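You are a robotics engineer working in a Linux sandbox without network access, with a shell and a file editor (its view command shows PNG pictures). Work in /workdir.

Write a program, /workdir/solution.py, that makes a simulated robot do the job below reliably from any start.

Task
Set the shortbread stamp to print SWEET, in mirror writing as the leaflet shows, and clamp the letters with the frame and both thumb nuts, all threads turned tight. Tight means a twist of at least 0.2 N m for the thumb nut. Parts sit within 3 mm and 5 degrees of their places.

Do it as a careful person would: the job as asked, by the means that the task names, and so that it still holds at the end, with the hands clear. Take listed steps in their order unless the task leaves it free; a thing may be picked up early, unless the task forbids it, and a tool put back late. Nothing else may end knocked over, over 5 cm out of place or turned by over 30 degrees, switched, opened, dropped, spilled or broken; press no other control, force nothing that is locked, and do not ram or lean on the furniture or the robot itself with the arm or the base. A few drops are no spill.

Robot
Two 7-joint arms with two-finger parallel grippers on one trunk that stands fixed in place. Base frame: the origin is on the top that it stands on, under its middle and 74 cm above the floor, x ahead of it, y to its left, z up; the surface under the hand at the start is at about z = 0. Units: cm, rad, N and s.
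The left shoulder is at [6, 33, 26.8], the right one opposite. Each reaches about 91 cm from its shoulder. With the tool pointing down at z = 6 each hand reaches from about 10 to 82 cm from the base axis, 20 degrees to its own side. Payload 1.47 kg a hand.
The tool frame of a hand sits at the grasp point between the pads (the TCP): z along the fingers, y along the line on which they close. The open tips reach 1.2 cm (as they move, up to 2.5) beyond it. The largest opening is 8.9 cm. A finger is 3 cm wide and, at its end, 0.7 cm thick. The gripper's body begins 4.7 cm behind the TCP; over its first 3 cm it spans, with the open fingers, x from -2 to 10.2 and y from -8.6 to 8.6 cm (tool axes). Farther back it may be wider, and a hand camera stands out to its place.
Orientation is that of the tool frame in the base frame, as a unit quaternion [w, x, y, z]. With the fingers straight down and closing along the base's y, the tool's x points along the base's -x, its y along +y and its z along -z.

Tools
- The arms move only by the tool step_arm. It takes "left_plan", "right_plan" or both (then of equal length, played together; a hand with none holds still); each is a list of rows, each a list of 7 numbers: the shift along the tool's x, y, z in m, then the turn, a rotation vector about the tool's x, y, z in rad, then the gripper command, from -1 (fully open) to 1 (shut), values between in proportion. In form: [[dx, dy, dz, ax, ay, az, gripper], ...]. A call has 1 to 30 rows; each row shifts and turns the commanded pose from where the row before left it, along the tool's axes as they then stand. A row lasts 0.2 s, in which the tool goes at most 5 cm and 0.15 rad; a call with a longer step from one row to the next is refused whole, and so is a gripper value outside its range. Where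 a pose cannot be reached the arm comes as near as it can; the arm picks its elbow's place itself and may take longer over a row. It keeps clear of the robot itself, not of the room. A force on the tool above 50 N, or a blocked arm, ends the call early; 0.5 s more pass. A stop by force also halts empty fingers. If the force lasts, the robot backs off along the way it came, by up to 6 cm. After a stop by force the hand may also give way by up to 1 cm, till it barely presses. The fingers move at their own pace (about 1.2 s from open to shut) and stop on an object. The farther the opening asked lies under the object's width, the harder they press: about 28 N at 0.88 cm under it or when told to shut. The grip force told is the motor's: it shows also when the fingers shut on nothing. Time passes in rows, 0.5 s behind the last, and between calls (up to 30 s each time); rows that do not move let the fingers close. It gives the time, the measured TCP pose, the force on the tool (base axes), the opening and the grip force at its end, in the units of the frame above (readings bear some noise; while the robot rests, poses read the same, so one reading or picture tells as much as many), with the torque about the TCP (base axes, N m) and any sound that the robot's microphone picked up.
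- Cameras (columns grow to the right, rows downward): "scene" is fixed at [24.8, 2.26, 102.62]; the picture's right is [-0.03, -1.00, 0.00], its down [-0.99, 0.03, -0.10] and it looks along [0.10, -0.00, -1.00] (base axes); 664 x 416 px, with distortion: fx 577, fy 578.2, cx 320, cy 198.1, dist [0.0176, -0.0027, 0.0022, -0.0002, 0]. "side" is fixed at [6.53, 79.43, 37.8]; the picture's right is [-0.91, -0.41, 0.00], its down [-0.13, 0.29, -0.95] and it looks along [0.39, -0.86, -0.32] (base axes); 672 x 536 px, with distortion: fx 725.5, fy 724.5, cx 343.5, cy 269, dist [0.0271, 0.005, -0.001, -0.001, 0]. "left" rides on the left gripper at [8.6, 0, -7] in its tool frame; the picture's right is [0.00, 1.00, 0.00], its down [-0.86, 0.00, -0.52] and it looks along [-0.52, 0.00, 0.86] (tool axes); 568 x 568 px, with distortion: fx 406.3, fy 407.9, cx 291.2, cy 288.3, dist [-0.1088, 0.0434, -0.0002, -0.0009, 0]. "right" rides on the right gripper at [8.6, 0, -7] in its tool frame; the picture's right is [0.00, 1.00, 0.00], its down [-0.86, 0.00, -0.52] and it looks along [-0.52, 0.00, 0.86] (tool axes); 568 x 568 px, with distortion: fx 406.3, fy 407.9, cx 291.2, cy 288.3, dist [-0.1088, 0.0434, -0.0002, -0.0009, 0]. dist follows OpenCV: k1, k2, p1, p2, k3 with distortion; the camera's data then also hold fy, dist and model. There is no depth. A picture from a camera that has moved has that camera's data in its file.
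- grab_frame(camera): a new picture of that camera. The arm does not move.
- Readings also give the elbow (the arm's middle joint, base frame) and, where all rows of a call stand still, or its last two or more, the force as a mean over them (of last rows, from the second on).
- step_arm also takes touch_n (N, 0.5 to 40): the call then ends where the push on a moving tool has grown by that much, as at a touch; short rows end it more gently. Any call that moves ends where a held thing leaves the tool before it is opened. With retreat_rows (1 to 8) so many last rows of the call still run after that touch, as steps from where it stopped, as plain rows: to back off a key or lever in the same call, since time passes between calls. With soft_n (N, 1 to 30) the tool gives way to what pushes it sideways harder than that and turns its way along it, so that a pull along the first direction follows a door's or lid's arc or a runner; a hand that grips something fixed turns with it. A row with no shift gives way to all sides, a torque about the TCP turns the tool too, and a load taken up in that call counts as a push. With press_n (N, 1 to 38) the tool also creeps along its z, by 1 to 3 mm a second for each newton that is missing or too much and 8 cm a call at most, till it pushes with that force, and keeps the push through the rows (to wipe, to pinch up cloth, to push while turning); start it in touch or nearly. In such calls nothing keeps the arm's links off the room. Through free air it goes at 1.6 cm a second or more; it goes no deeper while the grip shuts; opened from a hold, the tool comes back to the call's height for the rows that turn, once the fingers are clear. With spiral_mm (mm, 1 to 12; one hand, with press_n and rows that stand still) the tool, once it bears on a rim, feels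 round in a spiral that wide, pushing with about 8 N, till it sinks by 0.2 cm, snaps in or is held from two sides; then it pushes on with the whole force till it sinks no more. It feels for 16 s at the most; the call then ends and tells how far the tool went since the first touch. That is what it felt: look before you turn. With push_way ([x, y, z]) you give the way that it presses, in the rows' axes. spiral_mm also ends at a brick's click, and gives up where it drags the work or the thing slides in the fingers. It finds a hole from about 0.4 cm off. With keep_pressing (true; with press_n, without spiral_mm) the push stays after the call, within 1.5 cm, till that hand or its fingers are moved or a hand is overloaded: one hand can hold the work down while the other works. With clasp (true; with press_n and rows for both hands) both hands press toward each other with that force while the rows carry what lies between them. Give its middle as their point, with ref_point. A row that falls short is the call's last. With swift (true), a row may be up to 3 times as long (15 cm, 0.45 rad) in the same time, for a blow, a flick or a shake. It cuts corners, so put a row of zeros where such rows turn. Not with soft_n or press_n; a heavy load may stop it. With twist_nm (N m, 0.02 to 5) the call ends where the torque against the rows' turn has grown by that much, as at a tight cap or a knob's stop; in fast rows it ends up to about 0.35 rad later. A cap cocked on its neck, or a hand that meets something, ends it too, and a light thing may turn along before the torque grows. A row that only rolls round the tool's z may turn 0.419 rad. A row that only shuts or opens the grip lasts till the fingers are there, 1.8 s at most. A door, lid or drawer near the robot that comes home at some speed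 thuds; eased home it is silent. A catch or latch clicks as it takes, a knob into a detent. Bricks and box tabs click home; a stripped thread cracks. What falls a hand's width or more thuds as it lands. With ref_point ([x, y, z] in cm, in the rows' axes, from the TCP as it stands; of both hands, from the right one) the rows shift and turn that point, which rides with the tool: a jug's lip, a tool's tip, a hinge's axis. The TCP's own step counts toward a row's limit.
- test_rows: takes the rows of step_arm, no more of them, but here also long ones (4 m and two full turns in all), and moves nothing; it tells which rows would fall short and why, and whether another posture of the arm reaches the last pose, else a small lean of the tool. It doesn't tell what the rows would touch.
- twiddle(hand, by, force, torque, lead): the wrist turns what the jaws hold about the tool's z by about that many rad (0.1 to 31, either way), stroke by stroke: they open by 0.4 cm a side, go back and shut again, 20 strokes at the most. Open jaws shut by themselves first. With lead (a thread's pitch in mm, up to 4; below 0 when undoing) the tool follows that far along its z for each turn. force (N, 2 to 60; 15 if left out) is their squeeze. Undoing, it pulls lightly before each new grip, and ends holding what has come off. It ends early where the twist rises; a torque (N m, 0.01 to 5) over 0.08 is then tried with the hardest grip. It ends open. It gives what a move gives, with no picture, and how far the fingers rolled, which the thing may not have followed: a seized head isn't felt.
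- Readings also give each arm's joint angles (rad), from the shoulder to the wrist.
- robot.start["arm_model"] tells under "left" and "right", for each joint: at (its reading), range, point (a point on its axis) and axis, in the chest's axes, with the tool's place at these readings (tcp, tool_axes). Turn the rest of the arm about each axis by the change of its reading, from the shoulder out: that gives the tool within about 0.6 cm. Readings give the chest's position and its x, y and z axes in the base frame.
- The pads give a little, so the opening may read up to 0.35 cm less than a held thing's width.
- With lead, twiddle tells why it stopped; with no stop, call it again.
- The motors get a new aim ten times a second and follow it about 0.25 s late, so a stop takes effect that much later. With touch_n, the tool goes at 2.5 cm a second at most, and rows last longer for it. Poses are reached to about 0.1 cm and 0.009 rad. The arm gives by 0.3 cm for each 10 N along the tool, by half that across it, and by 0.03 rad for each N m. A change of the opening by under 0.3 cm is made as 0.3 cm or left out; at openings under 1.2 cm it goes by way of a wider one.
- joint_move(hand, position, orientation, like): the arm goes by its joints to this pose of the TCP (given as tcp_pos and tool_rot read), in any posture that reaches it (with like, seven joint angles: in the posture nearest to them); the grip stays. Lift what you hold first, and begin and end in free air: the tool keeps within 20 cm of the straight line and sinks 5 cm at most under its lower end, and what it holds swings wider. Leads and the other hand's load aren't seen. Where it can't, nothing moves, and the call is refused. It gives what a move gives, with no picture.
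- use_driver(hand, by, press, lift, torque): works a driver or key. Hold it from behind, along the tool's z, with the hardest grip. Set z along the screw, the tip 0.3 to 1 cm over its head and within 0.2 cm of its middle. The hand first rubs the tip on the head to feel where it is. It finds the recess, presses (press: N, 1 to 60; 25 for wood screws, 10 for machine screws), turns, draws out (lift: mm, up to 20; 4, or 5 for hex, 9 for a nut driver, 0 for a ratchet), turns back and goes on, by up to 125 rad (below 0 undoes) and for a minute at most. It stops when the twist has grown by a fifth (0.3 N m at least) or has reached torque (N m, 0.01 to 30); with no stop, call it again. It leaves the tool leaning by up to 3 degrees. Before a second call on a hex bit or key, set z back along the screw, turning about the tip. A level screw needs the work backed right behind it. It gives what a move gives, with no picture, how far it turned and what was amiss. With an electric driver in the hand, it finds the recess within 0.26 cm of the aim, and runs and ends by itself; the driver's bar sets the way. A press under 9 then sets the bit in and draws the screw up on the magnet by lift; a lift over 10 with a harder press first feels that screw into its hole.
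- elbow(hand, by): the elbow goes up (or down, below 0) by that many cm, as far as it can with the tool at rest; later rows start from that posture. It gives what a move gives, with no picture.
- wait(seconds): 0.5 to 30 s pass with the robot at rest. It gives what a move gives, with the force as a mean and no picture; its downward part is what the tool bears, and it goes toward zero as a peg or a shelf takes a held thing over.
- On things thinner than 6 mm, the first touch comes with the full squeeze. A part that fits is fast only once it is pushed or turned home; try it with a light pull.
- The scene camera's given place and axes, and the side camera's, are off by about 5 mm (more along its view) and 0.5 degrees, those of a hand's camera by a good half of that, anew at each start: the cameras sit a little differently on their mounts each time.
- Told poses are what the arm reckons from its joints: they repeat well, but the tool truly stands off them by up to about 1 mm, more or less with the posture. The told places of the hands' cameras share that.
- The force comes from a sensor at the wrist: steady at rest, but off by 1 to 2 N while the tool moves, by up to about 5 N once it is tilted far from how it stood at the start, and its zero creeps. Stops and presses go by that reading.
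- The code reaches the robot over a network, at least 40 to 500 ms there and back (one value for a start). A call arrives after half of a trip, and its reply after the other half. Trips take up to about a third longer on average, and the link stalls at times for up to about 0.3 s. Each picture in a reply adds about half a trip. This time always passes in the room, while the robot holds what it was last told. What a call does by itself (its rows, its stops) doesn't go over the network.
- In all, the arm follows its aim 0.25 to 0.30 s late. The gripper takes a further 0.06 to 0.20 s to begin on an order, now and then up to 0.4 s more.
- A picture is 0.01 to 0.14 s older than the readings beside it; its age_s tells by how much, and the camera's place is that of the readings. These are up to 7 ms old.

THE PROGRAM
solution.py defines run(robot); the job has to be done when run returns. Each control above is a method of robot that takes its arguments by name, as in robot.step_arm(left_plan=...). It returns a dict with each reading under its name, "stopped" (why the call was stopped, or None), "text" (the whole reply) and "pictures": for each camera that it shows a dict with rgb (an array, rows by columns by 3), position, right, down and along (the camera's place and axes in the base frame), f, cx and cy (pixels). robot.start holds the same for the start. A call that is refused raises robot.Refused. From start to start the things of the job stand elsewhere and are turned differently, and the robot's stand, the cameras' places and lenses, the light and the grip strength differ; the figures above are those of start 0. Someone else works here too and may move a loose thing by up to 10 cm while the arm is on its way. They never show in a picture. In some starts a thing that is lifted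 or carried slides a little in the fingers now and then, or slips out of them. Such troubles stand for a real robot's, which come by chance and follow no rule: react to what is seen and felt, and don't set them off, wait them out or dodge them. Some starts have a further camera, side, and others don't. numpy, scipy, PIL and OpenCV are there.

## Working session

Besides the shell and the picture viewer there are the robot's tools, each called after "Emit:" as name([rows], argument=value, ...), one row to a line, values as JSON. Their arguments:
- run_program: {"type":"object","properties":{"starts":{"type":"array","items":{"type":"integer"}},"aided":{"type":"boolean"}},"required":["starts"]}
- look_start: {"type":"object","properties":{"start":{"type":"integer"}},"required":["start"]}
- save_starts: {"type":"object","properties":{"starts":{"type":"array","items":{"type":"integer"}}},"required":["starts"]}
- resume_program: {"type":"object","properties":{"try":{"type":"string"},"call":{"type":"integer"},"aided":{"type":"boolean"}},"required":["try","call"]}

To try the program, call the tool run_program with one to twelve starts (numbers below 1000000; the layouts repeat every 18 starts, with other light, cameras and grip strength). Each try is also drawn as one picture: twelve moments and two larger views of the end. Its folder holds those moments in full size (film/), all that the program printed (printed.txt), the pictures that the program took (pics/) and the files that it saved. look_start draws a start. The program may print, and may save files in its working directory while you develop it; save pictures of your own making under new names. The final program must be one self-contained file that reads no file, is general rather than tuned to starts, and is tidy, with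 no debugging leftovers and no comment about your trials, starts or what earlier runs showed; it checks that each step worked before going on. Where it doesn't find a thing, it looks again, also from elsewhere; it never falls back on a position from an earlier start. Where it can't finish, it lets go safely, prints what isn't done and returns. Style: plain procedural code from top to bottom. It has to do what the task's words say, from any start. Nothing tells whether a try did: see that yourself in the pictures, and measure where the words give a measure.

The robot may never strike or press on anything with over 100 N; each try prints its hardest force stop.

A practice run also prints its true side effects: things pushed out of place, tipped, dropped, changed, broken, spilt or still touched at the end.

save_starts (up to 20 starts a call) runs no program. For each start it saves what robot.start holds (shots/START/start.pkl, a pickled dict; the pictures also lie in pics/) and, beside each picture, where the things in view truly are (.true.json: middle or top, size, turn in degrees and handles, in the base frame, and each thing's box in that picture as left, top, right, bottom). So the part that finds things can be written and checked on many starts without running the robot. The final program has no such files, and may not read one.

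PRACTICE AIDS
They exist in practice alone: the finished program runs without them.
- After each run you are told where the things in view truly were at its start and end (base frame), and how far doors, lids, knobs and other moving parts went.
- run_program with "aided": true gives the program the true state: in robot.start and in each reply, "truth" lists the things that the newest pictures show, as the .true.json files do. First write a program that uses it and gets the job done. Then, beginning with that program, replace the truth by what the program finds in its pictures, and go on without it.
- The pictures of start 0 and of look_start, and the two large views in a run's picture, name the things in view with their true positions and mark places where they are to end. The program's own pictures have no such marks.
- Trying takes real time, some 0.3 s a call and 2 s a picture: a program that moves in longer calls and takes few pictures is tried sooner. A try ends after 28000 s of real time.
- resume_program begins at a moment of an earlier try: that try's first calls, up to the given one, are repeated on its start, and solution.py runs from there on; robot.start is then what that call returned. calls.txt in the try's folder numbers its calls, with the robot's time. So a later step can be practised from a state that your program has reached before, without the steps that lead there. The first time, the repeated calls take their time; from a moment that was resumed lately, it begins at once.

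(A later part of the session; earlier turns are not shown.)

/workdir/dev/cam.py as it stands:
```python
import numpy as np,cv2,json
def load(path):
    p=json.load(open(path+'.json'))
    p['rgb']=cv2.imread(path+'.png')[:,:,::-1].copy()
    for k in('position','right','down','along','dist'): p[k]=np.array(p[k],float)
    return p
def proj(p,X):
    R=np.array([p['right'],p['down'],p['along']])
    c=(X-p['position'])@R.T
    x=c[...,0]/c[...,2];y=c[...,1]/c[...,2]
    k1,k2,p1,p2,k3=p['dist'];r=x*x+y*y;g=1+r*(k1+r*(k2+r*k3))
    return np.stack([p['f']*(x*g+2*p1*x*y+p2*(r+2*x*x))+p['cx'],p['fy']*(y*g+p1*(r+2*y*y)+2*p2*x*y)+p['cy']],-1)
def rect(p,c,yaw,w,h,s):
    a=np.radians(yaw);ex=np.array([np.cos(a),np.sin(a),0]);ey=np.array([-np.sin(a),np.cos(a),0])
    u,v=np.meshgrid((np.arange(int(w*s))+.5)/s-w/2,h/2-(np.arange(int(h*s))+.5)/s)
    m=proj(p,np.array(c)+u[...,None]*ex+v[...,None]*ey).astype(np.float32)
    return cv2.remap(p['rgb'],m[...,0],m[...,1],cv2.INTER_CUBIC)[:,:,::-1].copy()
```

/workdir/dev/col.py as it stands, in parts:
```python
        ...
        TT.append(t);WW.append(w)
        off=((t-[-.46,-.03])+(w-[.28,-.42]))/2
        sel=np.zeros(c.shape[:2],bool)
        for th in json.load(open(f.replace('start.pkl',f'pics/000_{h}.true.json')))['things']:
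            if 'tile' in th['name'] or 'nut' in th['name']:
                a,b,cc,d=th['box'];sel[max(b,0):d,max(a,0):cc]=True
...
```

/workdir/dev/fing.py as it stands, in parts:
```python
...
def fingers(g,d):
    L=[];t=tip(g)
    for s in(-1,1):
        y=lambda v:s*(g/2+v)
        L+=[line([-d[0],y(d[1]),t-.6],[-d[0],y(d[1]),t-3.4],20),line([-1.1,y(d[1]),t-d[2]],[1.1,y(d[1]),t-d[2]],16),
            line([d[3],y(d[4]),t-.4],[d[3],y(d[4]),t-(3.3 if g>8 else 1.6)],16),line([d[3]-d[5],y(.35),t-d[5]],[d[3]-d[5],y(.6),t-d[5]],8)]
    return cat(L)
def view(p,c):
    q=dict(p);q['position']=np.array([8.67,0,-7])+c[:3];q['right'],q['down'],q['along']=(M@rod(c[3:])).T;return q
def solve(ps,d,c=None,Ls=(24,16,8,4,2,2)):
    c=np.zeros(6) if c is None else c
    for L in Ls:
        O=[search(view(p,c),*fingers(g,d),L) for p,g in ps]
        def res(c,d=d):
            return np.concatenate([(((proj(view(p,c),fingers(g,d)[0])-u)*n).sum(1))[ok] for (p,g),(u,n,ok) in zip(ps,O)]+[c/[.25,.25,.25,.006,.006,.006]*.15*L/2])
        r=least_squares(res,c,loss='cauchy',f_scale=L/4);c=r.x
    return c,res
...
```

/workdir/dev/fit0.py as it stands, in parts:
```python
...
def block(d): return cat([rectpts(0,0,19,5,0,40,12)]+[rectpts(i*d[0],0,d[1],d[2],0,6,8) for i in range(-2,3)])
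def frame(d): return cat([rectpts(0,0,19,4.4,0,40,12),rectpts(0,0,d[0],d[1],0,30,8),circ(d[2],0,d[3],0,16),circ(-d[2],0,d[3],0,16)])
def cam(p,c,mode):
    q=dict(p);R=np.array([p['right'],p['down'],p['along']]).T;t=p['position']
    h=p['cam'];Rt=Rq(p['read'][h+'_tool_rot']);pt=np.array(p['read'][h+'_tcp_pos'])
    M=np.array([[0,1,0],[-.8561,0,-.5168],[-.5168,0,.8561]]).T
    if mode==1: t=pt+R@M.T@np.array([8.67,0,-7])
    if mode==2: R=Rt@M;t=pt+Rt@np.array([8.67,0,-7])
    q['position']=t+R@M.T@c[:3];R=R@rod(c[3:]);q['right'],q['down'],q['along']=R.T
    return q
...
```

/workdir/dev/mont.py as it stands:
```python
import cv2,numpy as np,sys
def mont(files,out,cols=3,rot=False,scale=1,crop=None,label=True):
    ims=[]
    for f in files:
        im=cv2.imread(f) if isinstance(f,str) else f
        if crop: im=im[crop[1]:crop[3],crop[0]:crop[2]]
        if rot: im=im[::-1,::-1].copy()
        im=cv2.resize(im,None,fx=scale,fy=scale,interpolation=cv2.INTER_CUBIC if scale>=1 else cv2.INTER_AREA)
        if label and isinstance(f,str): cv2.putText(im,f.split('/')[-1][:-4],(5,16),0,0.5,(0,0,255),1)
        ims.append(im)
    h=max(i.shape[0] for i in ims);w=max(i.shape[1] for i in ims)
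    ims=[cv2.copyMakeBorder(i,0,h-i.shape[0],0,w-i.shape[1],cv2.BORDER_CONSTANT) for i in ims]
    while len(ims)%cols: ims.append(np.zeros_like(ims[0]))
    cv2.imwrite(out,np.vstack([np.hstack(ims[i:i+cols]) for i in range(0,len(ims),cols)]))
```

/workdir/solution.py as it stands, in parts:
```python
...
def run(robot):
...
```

View /workdir/dev/m1.png

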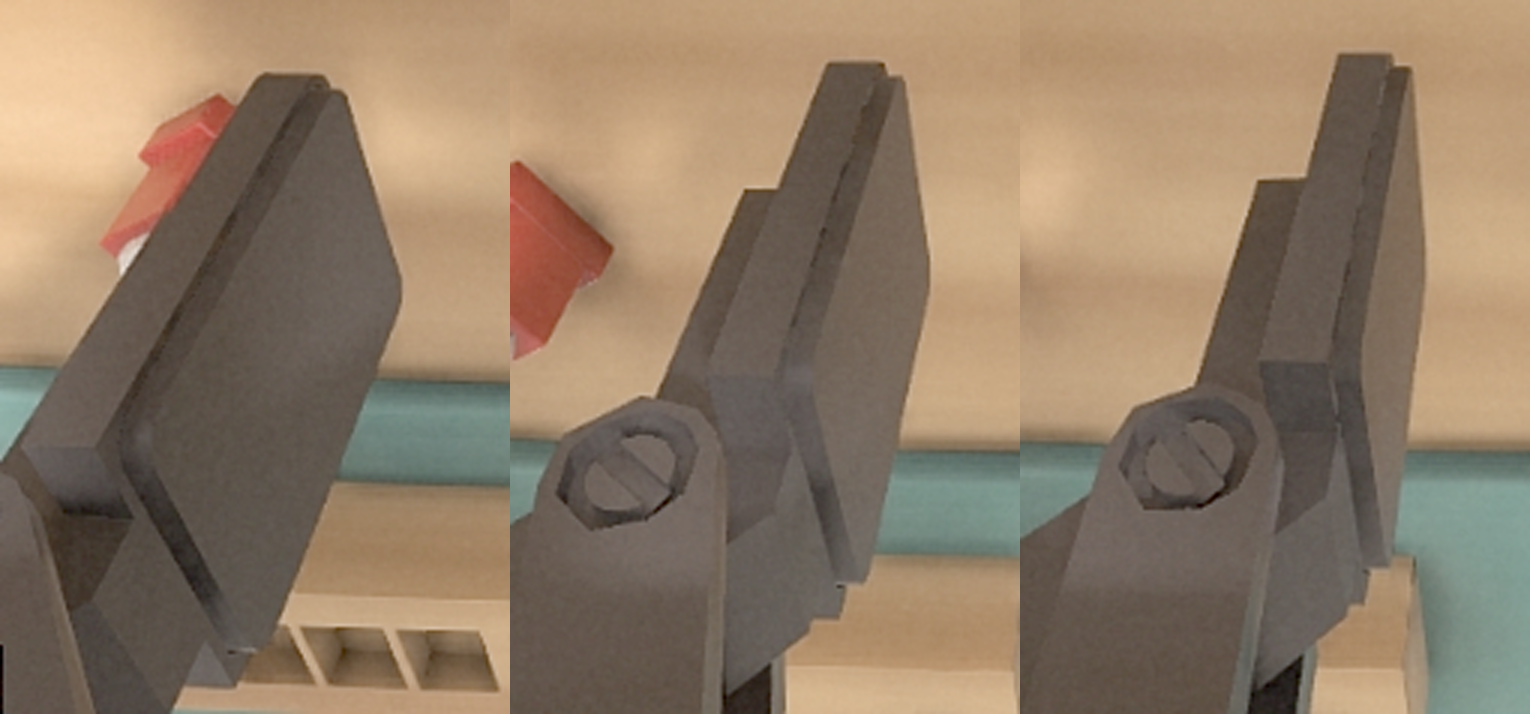

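```bash
cd /workdir/dev && rm m1.png && sed -i "s/if 'tile' in th\['name'\] or 'nut' in th\['name'\]:/if 'box' in th and ('tile' in th['name'] or 'nut' in th['name']):/; s/^for p in P.*//; s/t-\[-.46,-.03\]/t-[-.4,-.04]/; s/w-\[.28,-.42\]/w-[.26,-.37]/" col.py && python3 col.py
```

```text
[-0.42228907 -0.02589511] [0.04504818 0.03806056] [ 0.2166312  -0.35356936] [0.03801098 0.03566891] [0.01324486 0.0075166 ]
```

View /workdir/dev/m1.png

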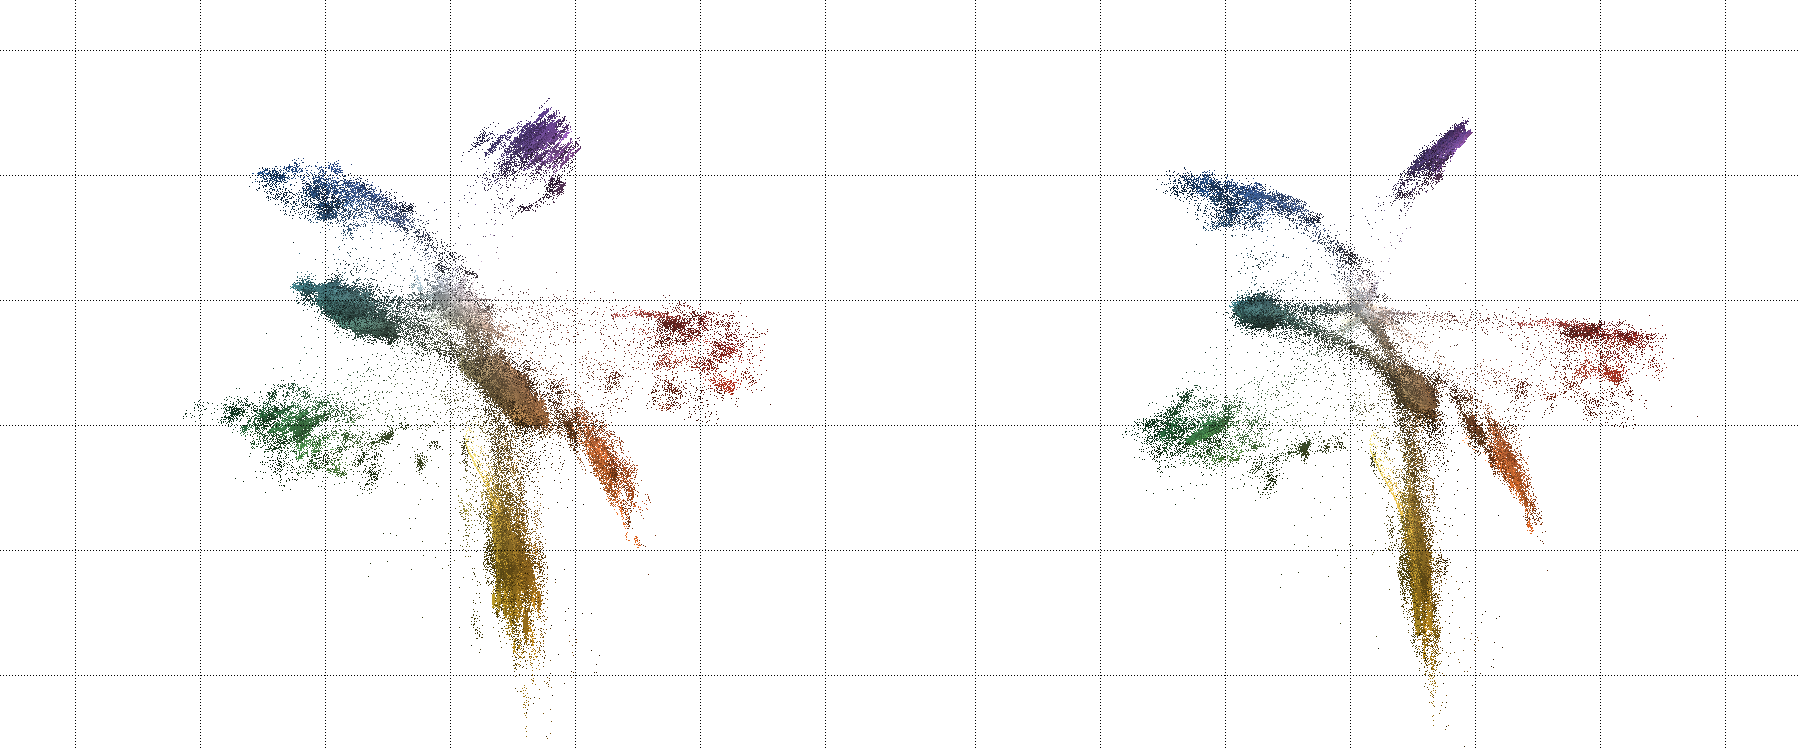

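```bash
cd /workdir/dev && cat > tdim.py <<'E'
from fit0 import *
from cam import rect
from mont import mont
P=pickle.load(open('/workdir/runs/005_start2/pics.pkl','rb'))
c=np.r_[-0.053,0.389,-0.277,np.radians([0.22,0.15,-0.21])]
V=[cam(p,c,1) for p in P if p['tag']=='tile']
print([ (t['centre'],t['yaw']) for p in V[:3] for t in p['truth'] if 'red' in t['name']])
ims=[]
for vs,(x,y,z),yaw in((V[0:3],(24.0,4.6,0),122),(V[3:6],(35.8,29.3,0),-16),(V[6:9],(44.4,35.5,.8),6),(V[9:12],(46,48.2,0),-89),(V[6:9],(40.8,39,.8),-90),(V[6:9],(49.3,33.5,.8),0)):
    for v in vs[:2]:
        im=rect(v,[x,y,z+2.8],yaw,3,3,100)
        for k in range(0,300,50): im[k,::4]=255;im[::4,k]=255
        ims.append(im)
mont(ims[::2]+ims[1::2],'m1.png',cols=6)
E
python3 tdim.py
```

```text
[([24.0, 4.6, 1.4], 122.0), ([24.0, 4.6, 1.4], 122.0), ([24.0, 4.6, 1.4], 122.0)]
```

View /workdir/dev/m1.png

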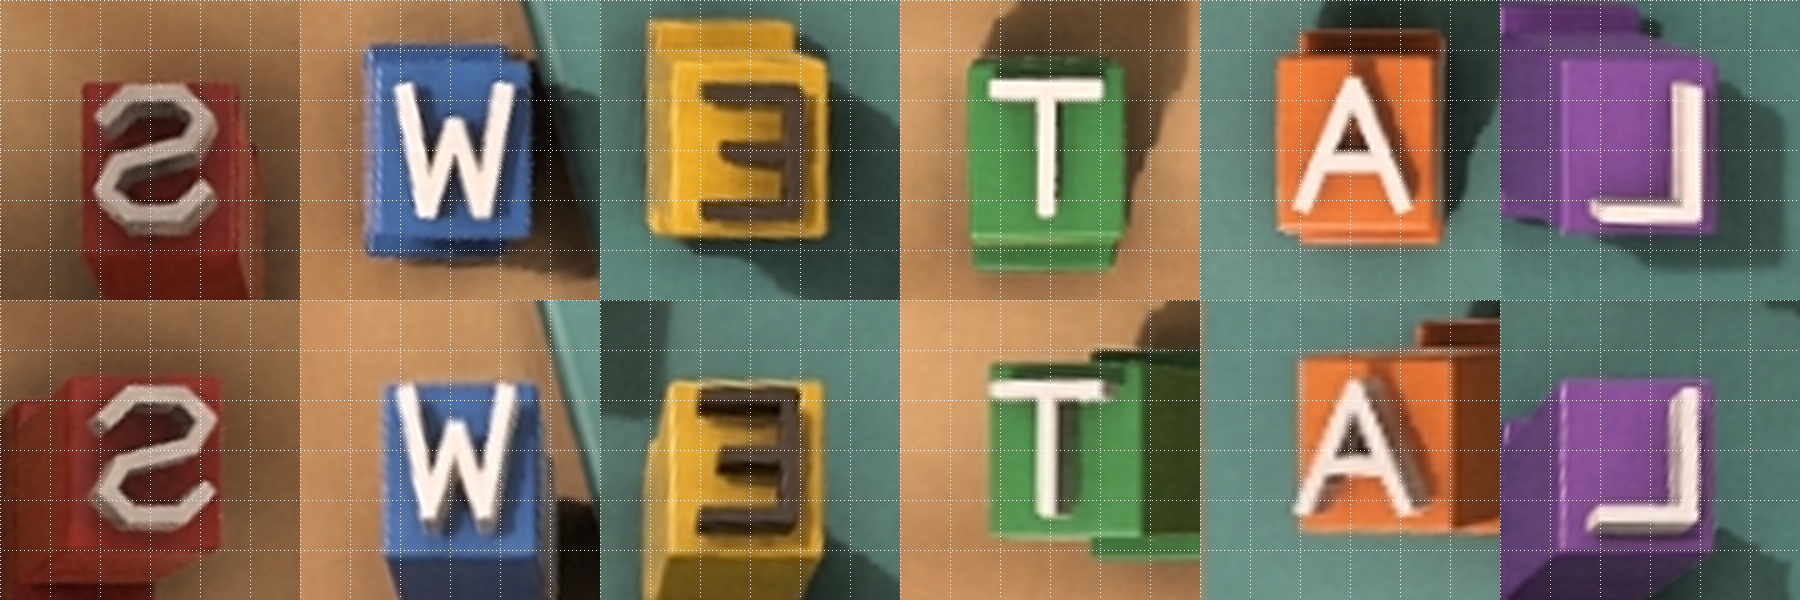

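```bash
mkdir -p /workdir/src && cd /workdir/src && cat > p1_shapes.py <<'E'
"""Set a shortbread stamp to print SWEET and clamp the letters.

Every part is found by fitting its known shape to the hand cameras' pictures.
The block is laid flat on a free spot, the tiles go into its pockets in the
leaflet's order, the frame goes over them and both thumb nuts are turned tight
while the other hand holds the block.

Lengths are in cm, angles in rad. A pose is a 4 x 4 matrix. A box is the 4 x 4
matrix that maps the cube [-1, 1]^3 onto it. A thing is a dict with its kind
and its pose; a view is a picture with the pose of its camera.
"""
import itertools

import cv2
import numpy as np
from scipy.spatial.transform import Rotation

HANDS = ("left", "right")
OTHER = {"left": "right", "right": "left"}
WORD = "SWEET"

# All that is known about the robot and the things; filled in by run().
NOW = {}


class Setback(Exception):
    """A step did not work out and has to be begun again."""


# ------------------------------------------------------------------ geometry

CUBE = np.array([(*corner, 1.0) for corner in itertools.product((-1, 1), repeat=3)]).T
FINGERS_DOWN = np.diag([-1.0, 1.0, -1.0, 1.0])


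def shift(x=0.0, y=0.0, z=0.0):
    pose = np.eye(4)
    pose[:3, 3] = x, y, z
    return pose


def turn(x=0.0, y=0.0, z=0.0):
    """The pose that turns by the rotation vector (x, y, z)."""
    pose = np.eye(4)
    pose[:3, :3] = cv2.Rodrigues(np.array([x, y, z], float))[0]
    return pose


def nudge(step):
    """The pose of six numbers: a shift and a rotation vector."""
    pose = turn(*step[3:])
    pose[:3, 3] = step[:3]
    return pose


def inverse(pose):
    return np.linalg.inv(pose)


def offset(first, second):
    """The six numbers that lead from one pose to another, in the first one's axes."""
    between = inverse(first) @ second
    return np.r_[between[:3, 3], Rotation.from_matrix(between[:3, :3]).as_rotvec()]


def carry(pose, points):
    return np.asarray(points, float) @ pose[:3, :3].T + pose[:3, 3]


def length(vectors):
    return np.linalg.norm(vectors, axis=-1)


def heading(pose):
    return np.arctan2(pose[1, 0], pose[0, 0])


def lean(pose):
    """The angle between a pose's z axis and the vertical."""
    return np.arccos(np.clip(pose[2, 2], -1, 1))


def wrap(angle):
    return (angle + np.pi) % (2 * np.pi) - np.pi


def angles(count):
    return np.arange(count) * 2 * np.pi / count


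def box(x, y, z):
    """The box that spans these three ranges; a single number stands for plus and minus it."""
    spans = np.array([(-span, span) if np.isscalar(span) else span for span in (x, y, z)], float)
    result = np.diag([*np.abs(spans[:, 1] - spans[:, 0]) / 2, 1.0])
    result[:3, 3] = spans.mean(axis=1)
    return result


def corners(boxes):
    return (boxes @ CUBE)[:, :3].transpose(0, 2, 1)


def in_box_units(boxes, points):
    back = inverse(boxes)
    return points @ back[:, :3, :3].transpose(0, 2, 1) + back[:, None, :3, 3]


def hidden(boxes, eye, points):
    """For each point, whether a box stands between it and the eye."""
    start = in_box_units(boxes, points)
    way = in_box_units(boxes, eye[None]) - start + 1e-9
    low, high = (-1 - start) / way, (1 - start) / way
    enter = np.maximum(np.minimum(low, high).max(axis=2), 0)
    leave = np.minimum(np.maximum(low, high).min(axis=2), 1)
    return ((leave - enter) * length(points - eye) > 0.02).any(axis=0)


def distances(boxes, points):
    """The distance of each point from the nearest box; below zero inside one."""
    half = np.linalg.norm(boxes[:, :3, :3], axis=1)[:, None]
    beyond = (np.abs(in_box_units(boxes, points)) - 1) * half
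    return (length(np.maximum(beyond, 0)) + np.minimum(beyond.max(axis=2), 0)).min(axis=0)


# -------------------------------------------------------------------- shapes
# A tile's and a nut's origin is its middle; that of the block, the frame and
# the board is the middle of the top face. A letter stands upright along y.

BOARD_TOP = 0.8
BLOCK_HEIGHT = 2.4
POCKET_PITCH = 1.95
POCKET_DEPTH = 0.7
STUD_X = 7.8
STUD_HEIGHT = 1.5
THREAD_MM = 1.0
FRAME_HEIGHT = 0.5
NUT_RADIUS = 1.2
NUT_HALF = 0.55
TILE_HALF = 1.4
FOOT_TOP = -0.7
BODY_TOP = 1.2

STROKES = {
    "S": [[(-0.5, 0.35), (-0.2, 0.6), (0.2, 0.6), (0.5, 0.33), (0.3, 0.08),
           (-0.3, -0.08), (-0.5, -0.33), (-0.2, -0.6), (0.2, -0.6), (0.5, -0.35)]],
    "W": [[(-0.5, 0.6), (-0.27, -0.6), (0, 0.25), (0.27, -0.6), (0.5, 0.6)]],
    "E": [[(-0.42, 0.6), (0.42, 0.6), (0.42, -0.6), (-0.42, -0.6)], [(0.42, 0), (-0.25, 0)]],
    "T": [[(-0.5, 0.6), (0.5, 0.6)], [(0, 0.6), (0, -0.6)]],
    "A": [[(-0.5, -0.6), (0, 0.6), (0.5, -0.6)], [(-0.3, -0.2), (0.3, -0.2)]],
    "L": [[(0.4, 0.6), (0.4, -0.6), (-0.45, -0.6)]],
}
COLOUR = {"S": "red", "W": "blue", "E": "yellow", "T": "green",
          "A": "orange", "L": "purple", "nut": "yellow"}
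COUNT = {"S": 1, "W": 1, "E": 2, "T": 1, "A": 1, "L": 1, "nut": 2, "block": 1, "frame": 1}


def tile_boxes(letter):
    """A tile's foot, its body and the strokes of its mirrored letter."""
    boxes = [box(0.8, 1.2, (-TILE_HALF, FOOT_TOP)), box(0.8, 0.9, (FOOT_TOP, BODY_TOP))]
    for stroke in STROKES[letter]:
        for (x0, y0), (x1, y1) in zip(stroke, stroke[1:]):
            place = shift((x0 + x1) / 2, (y0 + y1) / 2) @ turn(z=np.arctan2(y1 - y0, x1 - x0))
            half = np.hypot(x1 - x0, y1 - y0) / 2 + 0.06
            boxes.append(place @ box(half, 0.09, (BODY_TOP, TILE_HALF)))
    return np.array(boxes)


BOXES = {letter: tile_boxes(letter) for letter in STROKES}
BOXES["nut"] = np.array([turn(z=angle) @ box(1.14, 0.47, NUT_HALF) for angle in angles(8)[:4]])
BOXES["block"] = np.array([box(9.5, 2.5, (-BLOCK_HEIGHT, 0))]
                          + [shift(x) @ box(0.3, 0.3, (0, STUD_HEIGHT)) for x in (-STUD_X, STUD_X)])
BOXES["frame"] = np.array([box(9.5, 2.2, (-FRAME_HEIGHT, 0))])
BOXES["board"] = np.array([box(33, 8, (-BOARD_TOP, 0))]
                          + [shift(x, 4.25) @ box(0.4, 3.2, (0, 1.2)) for x in (15.8, 27.2)])
# The leaflet leans back from the board's far edge on a stand, in front of a wall.
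LEAFLET = np.array([shift(0, 8, -BOARD_TOP) @ turn(x=0.947) @ box(21, (0, 32.8), (-9, 0))])
WALL = np.array([box(200, (29, 60), 100)])


def finger_reach(gap):
    """How far the finger tips stand beyond the TCP; they swing on 5.5 cm links."""
    return np.sqrt(5.5 ** 2 - (gap / 2 - 0.894) ** 2) - 2.97


def finger_boxes(gap):
    """Tip plate, rib and link of both fingers, in the tool frame."""
    tip, inner = finger_reach(gap), gap / 2
    one = [box(1.6, (inner, inner + 0.7), (tip - 4.1, tip)),
           box(0.9, (inner + 0.7, inner + 1.4), (tip - 4.1, tip - 1.05)),
           box(1.5, (inner + 0.1, inner + 1.9), (tip - 7.5, tip - 4.1)),
           box(1.5, (inner + 1.9, inner + 5.2), (tip - 8.5, tip - 5.3))]
    return np.array(one + [np.diag([1.0, -1, 1, 1]) @ part for part in one])


def line(start, end, count, bright=(0, 0, 0)):
    """Samples of an edge: each row holds a point, the edge's way and its brighter side."""
    start, end = np.array(start, float), np.array(end, float)
    way = (end - start) / length(end - start)
    return np.array([[*(start + share * (end - start)), *way, *bright]
                     for share in (np.arange(count) + 1) / (count + 1)])


def rim(x, y, z, spacing, at=0.0, bright_outside=0):
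    """Samples of a level rectangle with half sides x and y, centred on (at, 0)."""
    sides = []
    for sign in (-1, 1):
        bright = sign * bright_outside
        sides.append(line((at - x, sign * y, z), (at + x, sign * y, z),
                          int(2 * x / spacing), (0, bright, 0)))
        sides.append(line((at + sign * x, -y, z), (at + sign * x, y, z),
                          int(2 * y / spacing), (bright, 0, 0)))
    return np.vstack(sides)


def ring(radius, z, count, at=0.0, bright_outside=0):
    """Samples of a level circle centred on (at, 0)."""
    return np.array([[at + radius * c, radius * s, z, -s, c, 0,
                      bright_outside * c, bright_outside * s, 0]
                     for c, s in zip(np.cos(angles(count)), np.sin(angles(count)))])


def tile_edges():
    edges = [rim(0.8, 1.2, -TILE_HALF, 0.15), rim(0.8, 0.9, BODY_TOP, 0.15)]
    for x, y in itertools.product((-0.8, 0.8), (-1, 1)):
        edges.append(line((x, 1.2 * y, -TILE_HALF), (x, 1.2 * y, FOOT_TOP), 3))
        edges.append(line((x, 0.9 * y, FOOT_TOP), (x, 0.9 * y, BODY_TOP), 10))
        edges.append(line((x, 1.2 * y, FOOT_TOP), (0, 1.2 * y, FOOT_TOP), 5))
    return np.vstack(edges)


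def finger_edges(gap):
    """The straight parts of the fingers' outline as the hand's own camera sees them."""
    tip, edges = finger_reach(gap), []
    for side in (-1, 1):
        pad, back = side * gap / 2, side * (gap / 2 + 0.69)
        edges += [line((-1.5, pad, tip - 0.5), (-1.5, pad, tip - 3.5), 24, (0, -side, 0)),
                  line((-1.2, pad, tip - 0.1), (1.2, pad, tip - 0.1), 20, (0, -side, 0)),
                  line((1.6, back, tip - 0.3), (1.6, back, tip - 3.3), 24, (0, side, 0)),
                  line((1.51, pad + side * 0.3, tip - 0.09), (1.51, back, tip - 0.09), 8, (1, 0, 1))]
    return np.vstack(edges)


POCKET_X = [(2 - index) * POCKET_PITCH for index in range(len(WORD))]
EDGES = {letter: tile_edges() for letter in STROKES}
EDGES["nut"] = np.vstack([ring(NUT_RADIUS, NUT_HALF, 72), ring(0.31, NUT_HALF, 24, 0, 1)])
EDGES["block"] = np.vstack([rim(9.5, 2.5, 0, 0.3)]
                           + [rim(0.85, 1.25, 0, 0.2, x, 1) for x in POCKET_X])
EDGES["frame"] = np.vstack([rim(9.5, 2.2, 0, 0.3), rim(4.84, 0.985, 0, 0.2)]
                           + [ring(0.37, 0, 12, x) for x in (-STUD_X, STUD_X)])
EDGES["board"] = rim(33, 8, 0, 0.6)
E
cat > p2_vision.py <<'E'


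# ------------------------------------------------------------------ pictures

# Typical (log red/green, log blue/green) of each colour, once the cast is taken out.
CHROMA = {
    "teal": [(-0.38, -0.04)],
    "wood": [(0.25, -0.37)],
    "grey": [(0.04, -0.02), (0.0, -0.15)],
    "red": [(0.85, -0.12), (0.95, -0.3)],
    "blue": [(-0.48, 0.38), (-0.2, 0.34)],
    "yellow": [(0.26, -0.9), (0.33, -1.25), (0.08, -0.68)],
    "green": [(-0.52, -0.5)],
    "orange": [(0.58, -0.6), (0.7, -0.85)],
    "purple": [(0.28, 0.48)],
}


def chroma_of(rgb):
    logs = np.log(cv2.GaussianBlur(rgb.astype(np.float32), (0, 0), 0.7) + 6)
    return logs[..., ::2] - logs[..., 1:2]


def colour_cast(picture):
    """How a camera shifts the colours, judged by the wooden top."""
    away = chroma_of(picture["rgb"])[::3, ::3].reshape(-1, 2) - CHROMA["wood"][0]
    cast = np.zeros(2)
    for radius in (0.2, 0.12, 0.08):
        near = length(away - cast) < radius
        if near.sum() > 300:
            cast = np.median(away[near], axis=0)
    return cast


def told_pose(picture):
    pose = shift(*picture["position"])
    axes = np.array([picture["right"], picture["down"], picture["along"]]).T
    pose[:3, :3] = Rotation.from_matrix(axes).as_matrix()
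    return pose


def make_view(picture, pose, cast):
    """A picture with its camera's pose and, per colour, how much each pixel is of it."""
    chroma = chroma_of(picture["rgb"]) - np.float32(cast)
    away = {name: np.min([length(chroma - np.float32(one)) for one in typical], axis=0)
            for name, typical in CHROMA.items()}
    nearest, second = np.sort(list(away.values()), axis=0)[:2]
    masks = {name: np.clip(0.5 + (np.where(own > nearest, nearest, second) - own) / 0.25, 0, 1)
             for name, own in away.items()}
    return {"pose": pose, "back": inverse(pose), "masks": masks,
            "rgb": cv2.GaussianBlur(picture["rgb"].astype(np.float32), (0, 0), 0.6),
            "focal": np.array([picture["f"], picture.get("fy", picture["f"])]),
            "centre": np.array([picture["cx"], picture["cy"]]),
            "dist": np.array(picture.get("dist", np.zeros(5)), float),
            "size": np.array(nearest.shape[::-1]), "free": np.ones_like(nearest)}


def project(view, points):
    """Pixels of points; those behind or far beside the camera land far outside."""
    local = carry(view["back"], points)
    plane = np.clip(local[..., :2] / np.maximum(local[..., 2:], 0.5), -8, 8)
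    x, y = plane[..., 0], plane[..., 1]
    k1, k2, p1, p2, k3 = view["dist"]
    r2 = np.minimum(x * x + y * y, 1.5)
    radial = 1 + r2 * (k1 + r2 * (k2 + r2 * k3))
    bent = np.stack([x * radial + 2 * p1 * x * y + p2 * (r2 + 2 * x * x),
                     y * radial + p1 * (r2 + 2 * y * y) + 2 * p2 * x * y], axis=-1)
    return bent * view["focal"] + view["centre"]


def at_height(view, pixel, z):
    """The point at height z that is seen at this pixel."""
    (fx, fy), (cx, cy) = view["focal"], view["centre"]
    lens = np.array([[fx, 0, cx], [0, fy, cy], [0, 0, 1]])
    x, y = cv2.undistortPoints(np.array([[pixel]], float), lens, view["dist"]).ravel()
    eye, way = view["pose"][:3, 3], view["pose"][:3, :3] @ (x, y, 1)
    return eye + way * (z - eye[2]) / min(way[2], -0.05)


def read(image, pixels, how=cv2.INTER_LINEAR):
    """An image's values at a list or a grid of pixels; zero outside it."""
    grid = np.float32(pixels if pixels.ndim == 3 else pixels[None])
    values = cv2.remap(image, grid, None, how)
    return values if pixels.ndim == 3 else values[0]


def paint(canvas, solids, value):
    """Fill the convex outline of each group of pixels."""
    for pixels in np.int32(np.round(np.asarray(solids) * 16)):
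        cv2.fillConvexPoly(canvas, cv2.convexHull(pixels), value, cv2.LINE_8, 4)


def covered(view, boxes, grow):
    """The mask of these boxes in a view, grown by so many pixels."""
    canvas = np.zeros(view["free"].shape, np.uint8)
    paint(canvas, project(view, corners(boxes)), 1)
    return np.float32(cv2.dilate(canvas, np.ones((2 * grow + 1, 2 * grow + 1), np.uint8)))


# ----------------------------------------------------- fitting shapes by edges

def find_edges(view, edges, pose, blockers, reach):
    """Look for each visible edge sample within reach pixels to either side.

    Gives how far off each is found, whether it is found at all, and how its
    pixel moves with the six numbers of a nudge of the pose.
    """
    points = carry(pose, edges[:, :3])
    pixels = project(view, points)
    seen = (read(view["free"], pixels) > 0.99) & ((pixels > 5) & (pixels < view["size"] - 6)).all(1)
    if len(blockers):
        seen &= ~hidden(blockers, view["pose"][:3, 3], points)
    if not seen.any():
        return np.zeros(0), np.zeros(0, bool), np.zeros((0, 6))
    edges, points, pixels = edges[seen], points[seen], pixels[seen]
    slope = (project(view, points[:, None] + 0.01 * pose[:3, :3].T) - pixels[:, None]) / 0.01
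    along = np.einsum("na,nap->np", edges[:, 3:6], slope)
    along /= length(along)[:, None] + 1e-9
    across = along[:, ::-1] * (-1, 1)
    pull = np.einsum("nap,np->na", slope, across)

    steps = np.arange(-reach - 1, reach + 1.1, 0.5)
    path = pixels[:, None] + steps[:, None] * across[:, None]
    profile = sum(read(view["rgb"], np.clip(path + side * along[:, None], 2, view["size"] - 3),
                       cv2.INTER_CUBIC) for side in (-1, 0, 1)) / 3
    change = profile[:, 2:] - profile[:, :-2]
    brighter = np.sign((pull * edges[:, 6:]).sum(axis=1))[:, None]
    strength = length(change)
    before, here, after = strength[:, :-2], strength[:, 1:-1], strength[:, 2:]
    peak = (here >= before) & (here >= after) & (change[:, 1:-1].sum(axis=2) * brighter >= 0)
    merit = peak * np.minimum(here, 25) * np.exp(-0.5 * (steps[2:-2] / reach) ** 2)
    best = np.arange(len(merit)), merit.argmax(axis=1)
    fine = (before - after)[best] / (2 * (before - 2 * here + after)[best] - 1e-6)
    miss = steps[2:-2][best[1]] + 0.5 * np.clip(fine, -1, 1)
    found = peak[best] & (here[best] > 3.5)
    return miss, found, np.hstack([pull, np.cross(edges[:, :3], pull)])


def fit_edges(views, edges, own_boxes, pose, slack, reaches, blockers=()):
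    """Move a pose until its edges lie on those in the pictures.

    slack tells how far it may be off in each of its six numbers. Gives the pose,
    the share of the visible edge samples that fit, and how many those are.
    """
    start = pose
    for reach in reaches:
        solids = np.array([*(pose @ part for part in own_boxes), *blockers])
        results = [find_edges(view, edges, pose, solids, reach) for view in views]
        miss, found, jacobian = (np.concatenate(part) for part in zip(*results))
        prior = np.diag((reach / 2 / np.array(slack)) ** 2)
        step, gone = np.zeros(6), offset(start, pose)
        for width in (1.0, 0.6, 0.4, 0.25, 0.25):
            weight = found / (1 + ((miss - jacobian @ step) / (width * reach)) ** 2) ** 2
            step = np.linalg.solve(jacobian.T * weight @ jacobian + prior,
                                   jacobian.T @ (weight * miss) - prior @ gone)
        pose = pose @ nudge(step)
    good = int((found & (np.abs(miss - jacobian @ step) < 0.9)).sum())
    return pose, good / max(len(miss), 1), good


def calibrate(picture, tool, gap):
    """The true pose of a hand's camera in the tool frame, from where it sees the fingers."""
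    view = make_view(picture, np.eye(4), (0, 0))
    told = inverse(tool) @ told_pose(picture)
    edges = finger_edges(gap)
    edges = np.hstack([carry(inverse(told), edges[:, :3]),
                       edges[:, 3:6] @ told[:3, :3], edges[:, 6:] @ told[:3, :3]])
    slack = (0.5, 0.5, 0.5, 0.008, 0.015, 0.02)
    fits = [fit_edges([view], edges, (), shift(x, y), slack, (16, 8, 4, 2, 2))
            for x, y in itertools.product((-0.35, 0, 0.35), repeat=2)]
    pose, share, _ = max(fits, key=lambda fit: fit[1])
    return told @ inverse(pose), share


# -------------------------------------------- fitting tiles and nuts by colour

NUT_RINGS = np.array([ring(radius, z, 16)[:, :3] for radius, z in
                      ((NUT_RADIUS, NUT_HALF), (0.31, NUT_HALF), (NUT_RADIUS + 0.04, -NUT_HALF))])
# The ways in which a tile can rest on a level top: upright, on its four sides, on its letter.
RESTS = [np.eye(4), turn(y=np.pi / 2), turn(y=-np.pi / 2),
         turn(x=1.73), turn(x=-1.73), turn(x=np.pi)]


def cut_out(view, colour, point, others):
    """The part of a view's colour mask around a point, and which of its pixels count.

    Pixels behind the fingers, of other tiles' colours or of the other things do not.
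    """
    scale = view["focal"][0] / max(carry(view["back"], point)[2], 5.0)
    pitch = max(1.0, scale / 16)
    side = int(5.6 * scale / pitch)
    origin = project(view, point) - pitch * side / 2
    grid = origin + pitch * np.stack(np.meshgrid(np.arange(side), np.arange(side)), axis=-1)
    mask = read(view["masks"][colour], grid)
    foreign = sum(read(view["masks"][name], grid) for name in set(COLOUR.values()) - {colour})
    counts = read(view["free"], grid) * (1 - 0.8 * cv2.dilate(foreign, np.ones((3, 3))).clip(0, 1))
    patch = {"view": view, "origin": origin, "pitch": pitch, "mask": mask, "counts": counts}
    for other in others:
        if COLOUR.get(other["kind"]) == colour:
            body, unsure = draw(patch, other["kind"], other["pose"])
            patch["counts"] = patch["counts"] * (1 - cv2.dilate(body + unsure, np.ones((3, 3))))
    return patch


def draw(patch, kind, pose):
    """Where a patch would show the thing's colour, and where it may or may not (a nut's shiny side)."""
    side = len(patch["mask"])
    canvas = np.zeros((2, 4 * side, 4 * side), np.uint8)
    points = carry(pose, NUT_RINGS) if kind == "nut" else corners(pose @ BOXES[kind])
    solids = (project(patch["view"], points) - patch["origin"]) / patch["pitch"] * 4 + 1.5
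    if kind == "nut":
        paint(canvas[1], [np.vstack(solids[::2])], 255)
        paint(canvas[1], solids[:1], 0)
        paint(canvas[0], solids[:1], 255)
        paint(canvas[0], solids[1:2], 0)
    else:
        paint(canvas[0], solids[:2], 255)
        if carry(inverse(pose), patch["view"]["pose"][:3, 3])[2] > BODY_TOP:
            paint(canvas[0], solids[2:], 0)
    small = cv2.resize(np.vstack(canvas), (side, 2 * side), interpolation=cv2.INTER_AREA)
    return np.float32(small).reshape(2, side, side) / 255


def differences(patches, kind, pose, blur):
    """Drawn minus seen colour, pixel by pixel."""
    parts = []
    for patch in patches:
        body, unsure = draw(patch, kind, pose)
        error = (body - patch["mask"] * (1 - unsure)) * patch["counts"]
        parts.append(cv2.GaussianBlur(error, (0, 0), blur).ravel())
    return np.concatenate(parts)


def misfit(patches, kind, pose):
    """How badly a thing at this pose explains its colour: 0 is perfect, 1 not at all."""
    wrong, area = 1.0, 1.0
    for patch in patches:
        body, unsure = draw(patch, kind, pose)
        near = cv2.dilate(body + unsure, np.ones((7, 7))) * patch["counts"]
        error = cv2.GaussianBlur((body - patch["mask"] * (1 - unsure)) * near, (0, 0), 0.7)
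        wrong += (error ** 2).sum()
        area += (body * patch["counts"]).sum()
    return wrong / area


def fit_colour(patches, kind, pose, slack, blurs=(2.0, 1.5, 1.0, 1.0, 0.7, 0.7)):
    """Move a pose until the drawn thing covers its colour in the patches."""
    start = pose
    probes = np.diag([0.04, 0.04, 0.04, 0.035, 0.035, 0.035])
    for blur in blurs:
        error = differences(patches, kind, pose, blur)
        jacobian = np.array([differences(patches, kind, pose @ nudge(probe), blur)
                             - differences(patches, kind, pose @ nudge(-probe), blur)
                             for probe in probes]).T / (2 * probes.diagonal())
        prior = np.diag((0.3 / np.array(slack)) ** 2)
        pose = pose @ nudge(np.linalg.solve(jacobian.T @ jacobian + prior,
                                            -jacobian.T @ error - prior @ offset(start, pose)))
    return pose


def underside(kind, pose):
    """The height of a thing's lowest point."""
    return corners(pose @ BOXES[kind])[..., 2].min()


def guesses(patch, kind, point, floors):
    """Poses in which the thing may rest near a point, each slid onto the patch's colour."""
    if kind == "nut":
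        attitudes = [np.eye(4)] + [turn(z=angle) @ turn(x=0.4) for angle in angles(8)]
    else:
        attitudes = [turn(z=angle) @ rest for rest in RESTS for angle in angles(18)]
    view, margin = patch["view"], len(patch["mask"]) // 5
    seen = np.pad((2 * patch["mask"] - 1) * patch["counts"], margin)
    poses = []
    for attitude in attitudes:
        height = -underside(kind, attitude)
        pose = shift(*at_height(view, project(view, point), floors[0] + height)) @ attitude
        match = cv2.matchTemplate(seen, draw(patch, kind, pose)[0], cv2.TM_CCORR)
        slide = (np.array(cv2.minMaxLoc(match)[3]) - margin) * patch["pitch"]
        pixel = project(view, point) + slide
        poses += [shift(*at_height(view, pixel, floor + height)) @ attitude for floor in floors]
    return poses


def identify(views, colour, point, floors, others):
    """The tile or nut of this colour near a point, resting about at one of these heights."""
    patches = [cut_out(view, colour, point, others) for view in views]
    slack = (1, 1, 1, 0.5, 0.5, 0.5) if len(views) > 1 else (0.08, 0.08, 0.08, 0.1, 0.1, 0.1)
    fits = []
    for kind in (kind for kind in COLOUR if COLOUR[kind] == colour):
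        poses = guesses(patches[0], kind, point, floors)
        poses.sort(key=lambda pose: misfit(patches, kind, pose))
        for pose in poses[:2 if kind == "nut" else 4 * len(views)]:
            pose = fit_colour(patches, kind, pose, slack)
            for twin in (pose, pose @ turn(z=np.pi)):
                fits.append({"kind": kind, "pose": twin, "misfit": misfit(patches, kind, twin)})
    best = min(fits, key=lambda fit: fit["misfit"])
    best["pose"] = fit_colour(patches, best["kind"], best["pose"], slack, (0.7, 0.7, 0.7))
    best["misfit"] = misfit(patches, best["kind"], best["pose"])
    return best
E
cd /workdir/dev && cat > lib.py <<'E'
import glob,pickle,json,time,sys
exec(''.join(open(f).read() for f in sorted(glob.glob('/workdir/src/p*.py'))))
from mont import mont
np.set_printoptions(suppress=True,precision=3,linewidth=200)
def tool_of(r,h):
    w,x,y,z=r[h+'_tool_rot'];T=shift(*r[h+'_tcp_pos']);T[:3,:3]=Rotation.from_quat([x,y,z,w]).as_matrix();return T
def overlay(view,things,crop=None,scale=1):
    im=np.uint8(view['rgb'].clip(0,255))[:,:,::-1]
    o=np.zeros(2)
    if crop is not None:
        c,r=crop;o=np.round(project(view,c))-r
        im=cv2.warpAffine(im,np.float32([[1,0,-o[0]],[0,1,-o[1]]]),(2*r,2*r))
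    im=cv2.resize(im,None,fx=scale,fy=scale,interpolation=cv2.INTER_CUBIC)
    for t in things:
        k,T=t['kind'],t['pose'];X=carry(T,EDGES[k][:,:3])
        if k in STROKES: X=np.vstack([X]+[carry(T,line((*a,1.4),(*b,1.4),4)[:,:3]) for s in STROKES[k] for a,b in zip(s,s[1:])])
        X=X[~hidden(T@BOXES[k],view['pose'][:3,3],X)]
        for u in (project(view,X)-o+.5)*scale-.5: cv2.circle(im,(int(round(u[0])),int(round(u[1]))),1 if scale>2 else 0,(255,0,255),-1)
    return im
E
cat > t1.py <<'E'
from lib import *
C=[]
for f in sorted(glob.glob('/workdir/shots/*/start.pkl')):
    s=pickle.load(open(f,'rb'))
    for h in HANDS:
        T=tool_of(s,h);m,sh=calibrate(s['pictures'][h],T,s[h+'_finger_gap']);told=inverse(T)@told_pose(s['pictures'][h])
        C.append(np.r_[m[:3,3]-told[:3,3],np.degrees(offset(told,m)[3:]),sh])
        if '/2/' in f or '/0/' in f: print(f,h,m[:3,3]-[8.67,0,-7],C[-1][3:])
C=np.array(C);print('L',C[::2].mean(0),'R',C[1::2].mean(0),'\nstd',C.std(0),'min share',np.sort(C[:,6])[:8],np.abs(C).max(0))
E
time python3 t1.py
```

```text
/workdir/shots/0/start.pkl left [-0.415  0.052  0.326] [ 0.317 -0.143  0.319  0.783]
/workdir/shots/0/start.pkl right [-0.087 -0.297 -0.123] [ 0.277  0.219 -0.107  0.783]
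/workdir/shots/2/start.pkl left [-0.103  0.431 -0.241] [ 0.438 -0.042 -0.112  0.763]
/workdir/shots/2/start.pkl right [0.009 0.224 0.278] [ 0.302  0.144 -0.051  0.737]
L [-0.108  0.064  0.024  0.229 -0.056  0.06   0.734] R [-0.04  -0.095 -0.012  0.221  0.064 -0.063  0.731] 
std [0.231 0.217 0.29  0.107 0.198 0.325 0.072] min share [0.554 0.56  0.579 0.638 0.638 0.638 0.638 0.645] [0.785 0.702 0.772 0.462 0.499 1.761 0.868]
real	0m18.621s
user	0m17.805s
sys	0m0.805s
```

```bash
cd /workdir/dev && cat > t1.py <<'E'
from lib import *
C=[];RR=[];ims=[]
for f in sorted(glob.glob('/workdir/shots/*/start.pkl')):
    s=pickle.load(open(f,'rb'))
    for h in HANDS:
        T=tool_of(s,h);g=s[h+'_finger_gap'];m,sh=calibrate(s['pictures'][h],T,g);told=inverse(T)@told_pose(s['pictures'][h])
        C.append(np.r_[m[:3,3]-told[:3,3],np.degrees(offset(told,m)[3:]),sh])
        v=make_view(s['pictures'][h],m,(0,0));E=finger_edges(g)
        r=[find_edges(v,E[i:i+1],np.eye(4),(),3) for i in range(len(E))]
        RR.append([x[0][0] if len(x[0]) and x[1][0] else np.nan for x in r])
        if sh<0.6 or abs(C[-1][5])>1:
            print(f,h,C[-1]);im=s['pictures'][h]['rgb'][:,:,::-1].copy()
            for u in project(v,E[:,:3]): cv2.circle(im,tuple(np.round(u).astype(int).tolist()),0,(255,0,255))
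            ims.append(im[320:])
C=np.array(C);print('mean',C.mean(0),'\nstd',C.std(0),'min share',np.sort(C[:,6])[:8],np.abs(C).max(0))
print(np.nanmedian(RR,0).round(1));print(np.nanstd(RR,0).round(1))
if ims: mont(ims[:4],'m1.png',cols=2,scale=1.5)
E
python3 t1.py
```

```text
/workdir/shots/75/start.pkl left [-0.211 -0.702  0.189 -0.011  0.499 -1.761  0.554]
/workdir/shots/8/start.pkl left [-0.002  0.381  0.474  0.007 -0.219 -0.26   0.56 ]
/workdir/shots/9/start.pkl right [-0.35   0.206  0.564 -0.066 -0.097  0.869  0.579]
mean [-0.074 -0.015  0.006  0.225  0.004 -0.001  0.733] 
std [0.231 0.217 0.29  0.107 0.198 0.325 0.072] min share [0.554 0.56  0.579 0.638 0.638 0.638 0.638 0.645] [0.785 0.702 0.772 0.462 0.499 1.761 0.868]
[ 0.6  0.5  0.6  0.5  0.5  0.5  0.5  0.5  0.5  0.4  0.5  0.4  0.4  0.4  0.4  0.4  0.4  0.4  0.4  0.4  0.4  0.3  0.3  0.3  0.1  0.1  0.1  0.1  0.   0.   0.1  0.1  0.1  0.1  0.1  0.1  0.   0.   0.
  0.   0.   0.   0.   0.  -0.1 -0.1 -0.1 -0.1 -0.1 -0.1 -0.2 -0.2 -0.2 -0.2 -0.3 -0.3  0.   2.1  2.4  2.3  2.3  2.2  2.4  2.1  2.   2.   2.2  2.1 -0.9 -0.9 -0.9 -0.9 -0.9 -0.9 -0.9 -0.9 -0.6 -0.6
 -0.6 -0.6 -0.5 -0.6 -0.6 -0.5 -0.5 -0.5 -0.5 -0.5 -0.5 -0.5 -0.5 -0.5 -0.4 -0.4 -0.4 -0.4 -0.4 -0.4 -0.4 -0.4 -0.1 -0.1 -0.  -0.1 -0.1 -0.  -0.1 -0.1 -0.  -0.1 -0.  -0.1 -0.1 -0.  -0.  -0.  -0.
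 -0.  -0.  -0.   0.1  0.1  0.1  0.1  0.1  0.1  0.1  0.2  0.2  0.2  0.2  0.2 -0.2 -2.5 -2.6 -2.6 -2.6 -2.6 -2.5 -2.6 -2.7 -2.7 -2.7 -2.6  0.8  0.8  0.8  0.7  0.8  0.8  0.8  0.8]
[0.5 0.3 0.3 0.6 0.3 0.4 0.6 0.3 0.3 0.3 0.5 0.4 0.5 0.4 0.7 0.6 0.5 0.4 0.4 0.4 0.4 0.4 0.6 0.5 0.2 0.2 0.2 0.2 0.2 0.1 0.1 0.2 0.3 0.3 0.4 0.4 0.2 0.1 0.1 0.3 0.1 0.3 0.2 0.3 0.6 0.5 0.5 0.5 0.5
 0.5 0.5 0.4 0.6 0.4 0.4 0.4 0.9 0.9 1.  1.3 1.  1.1 1.  1.1 1.2 1.3 1.  1.2 0.6 0.8 0.6 0.6 0.7 0.6 0.6 0.6 0.4 0.4 0.5 0.4 0.5 0.6 0.4 0.4 0.4 0.4 0.4 0.5 0.4 0.5 0.4 0.4 0.4 0.5 0.7 0.6 0.5 0.5
 0.4 0.5 0.2 0.2 0.2 0.2 0.3 0.2 0.2 0.3 0.2 0.1 0.3 0.1 0.3 0.3 0.4 0.2 0.2 0.2 0.5 0.5 0.5 0.6 0.5 0.5 0.5 0.5 0.5 0.5 0.6 0.6 0.6 0.7 1.1 0.9 1.  1.3 0.9 0.9 1.2 1.3 1.3 1.2 1.5 1.5 0.6 0.6 0.6
 0.6 0.6 0.7 0.7 0.7]
```

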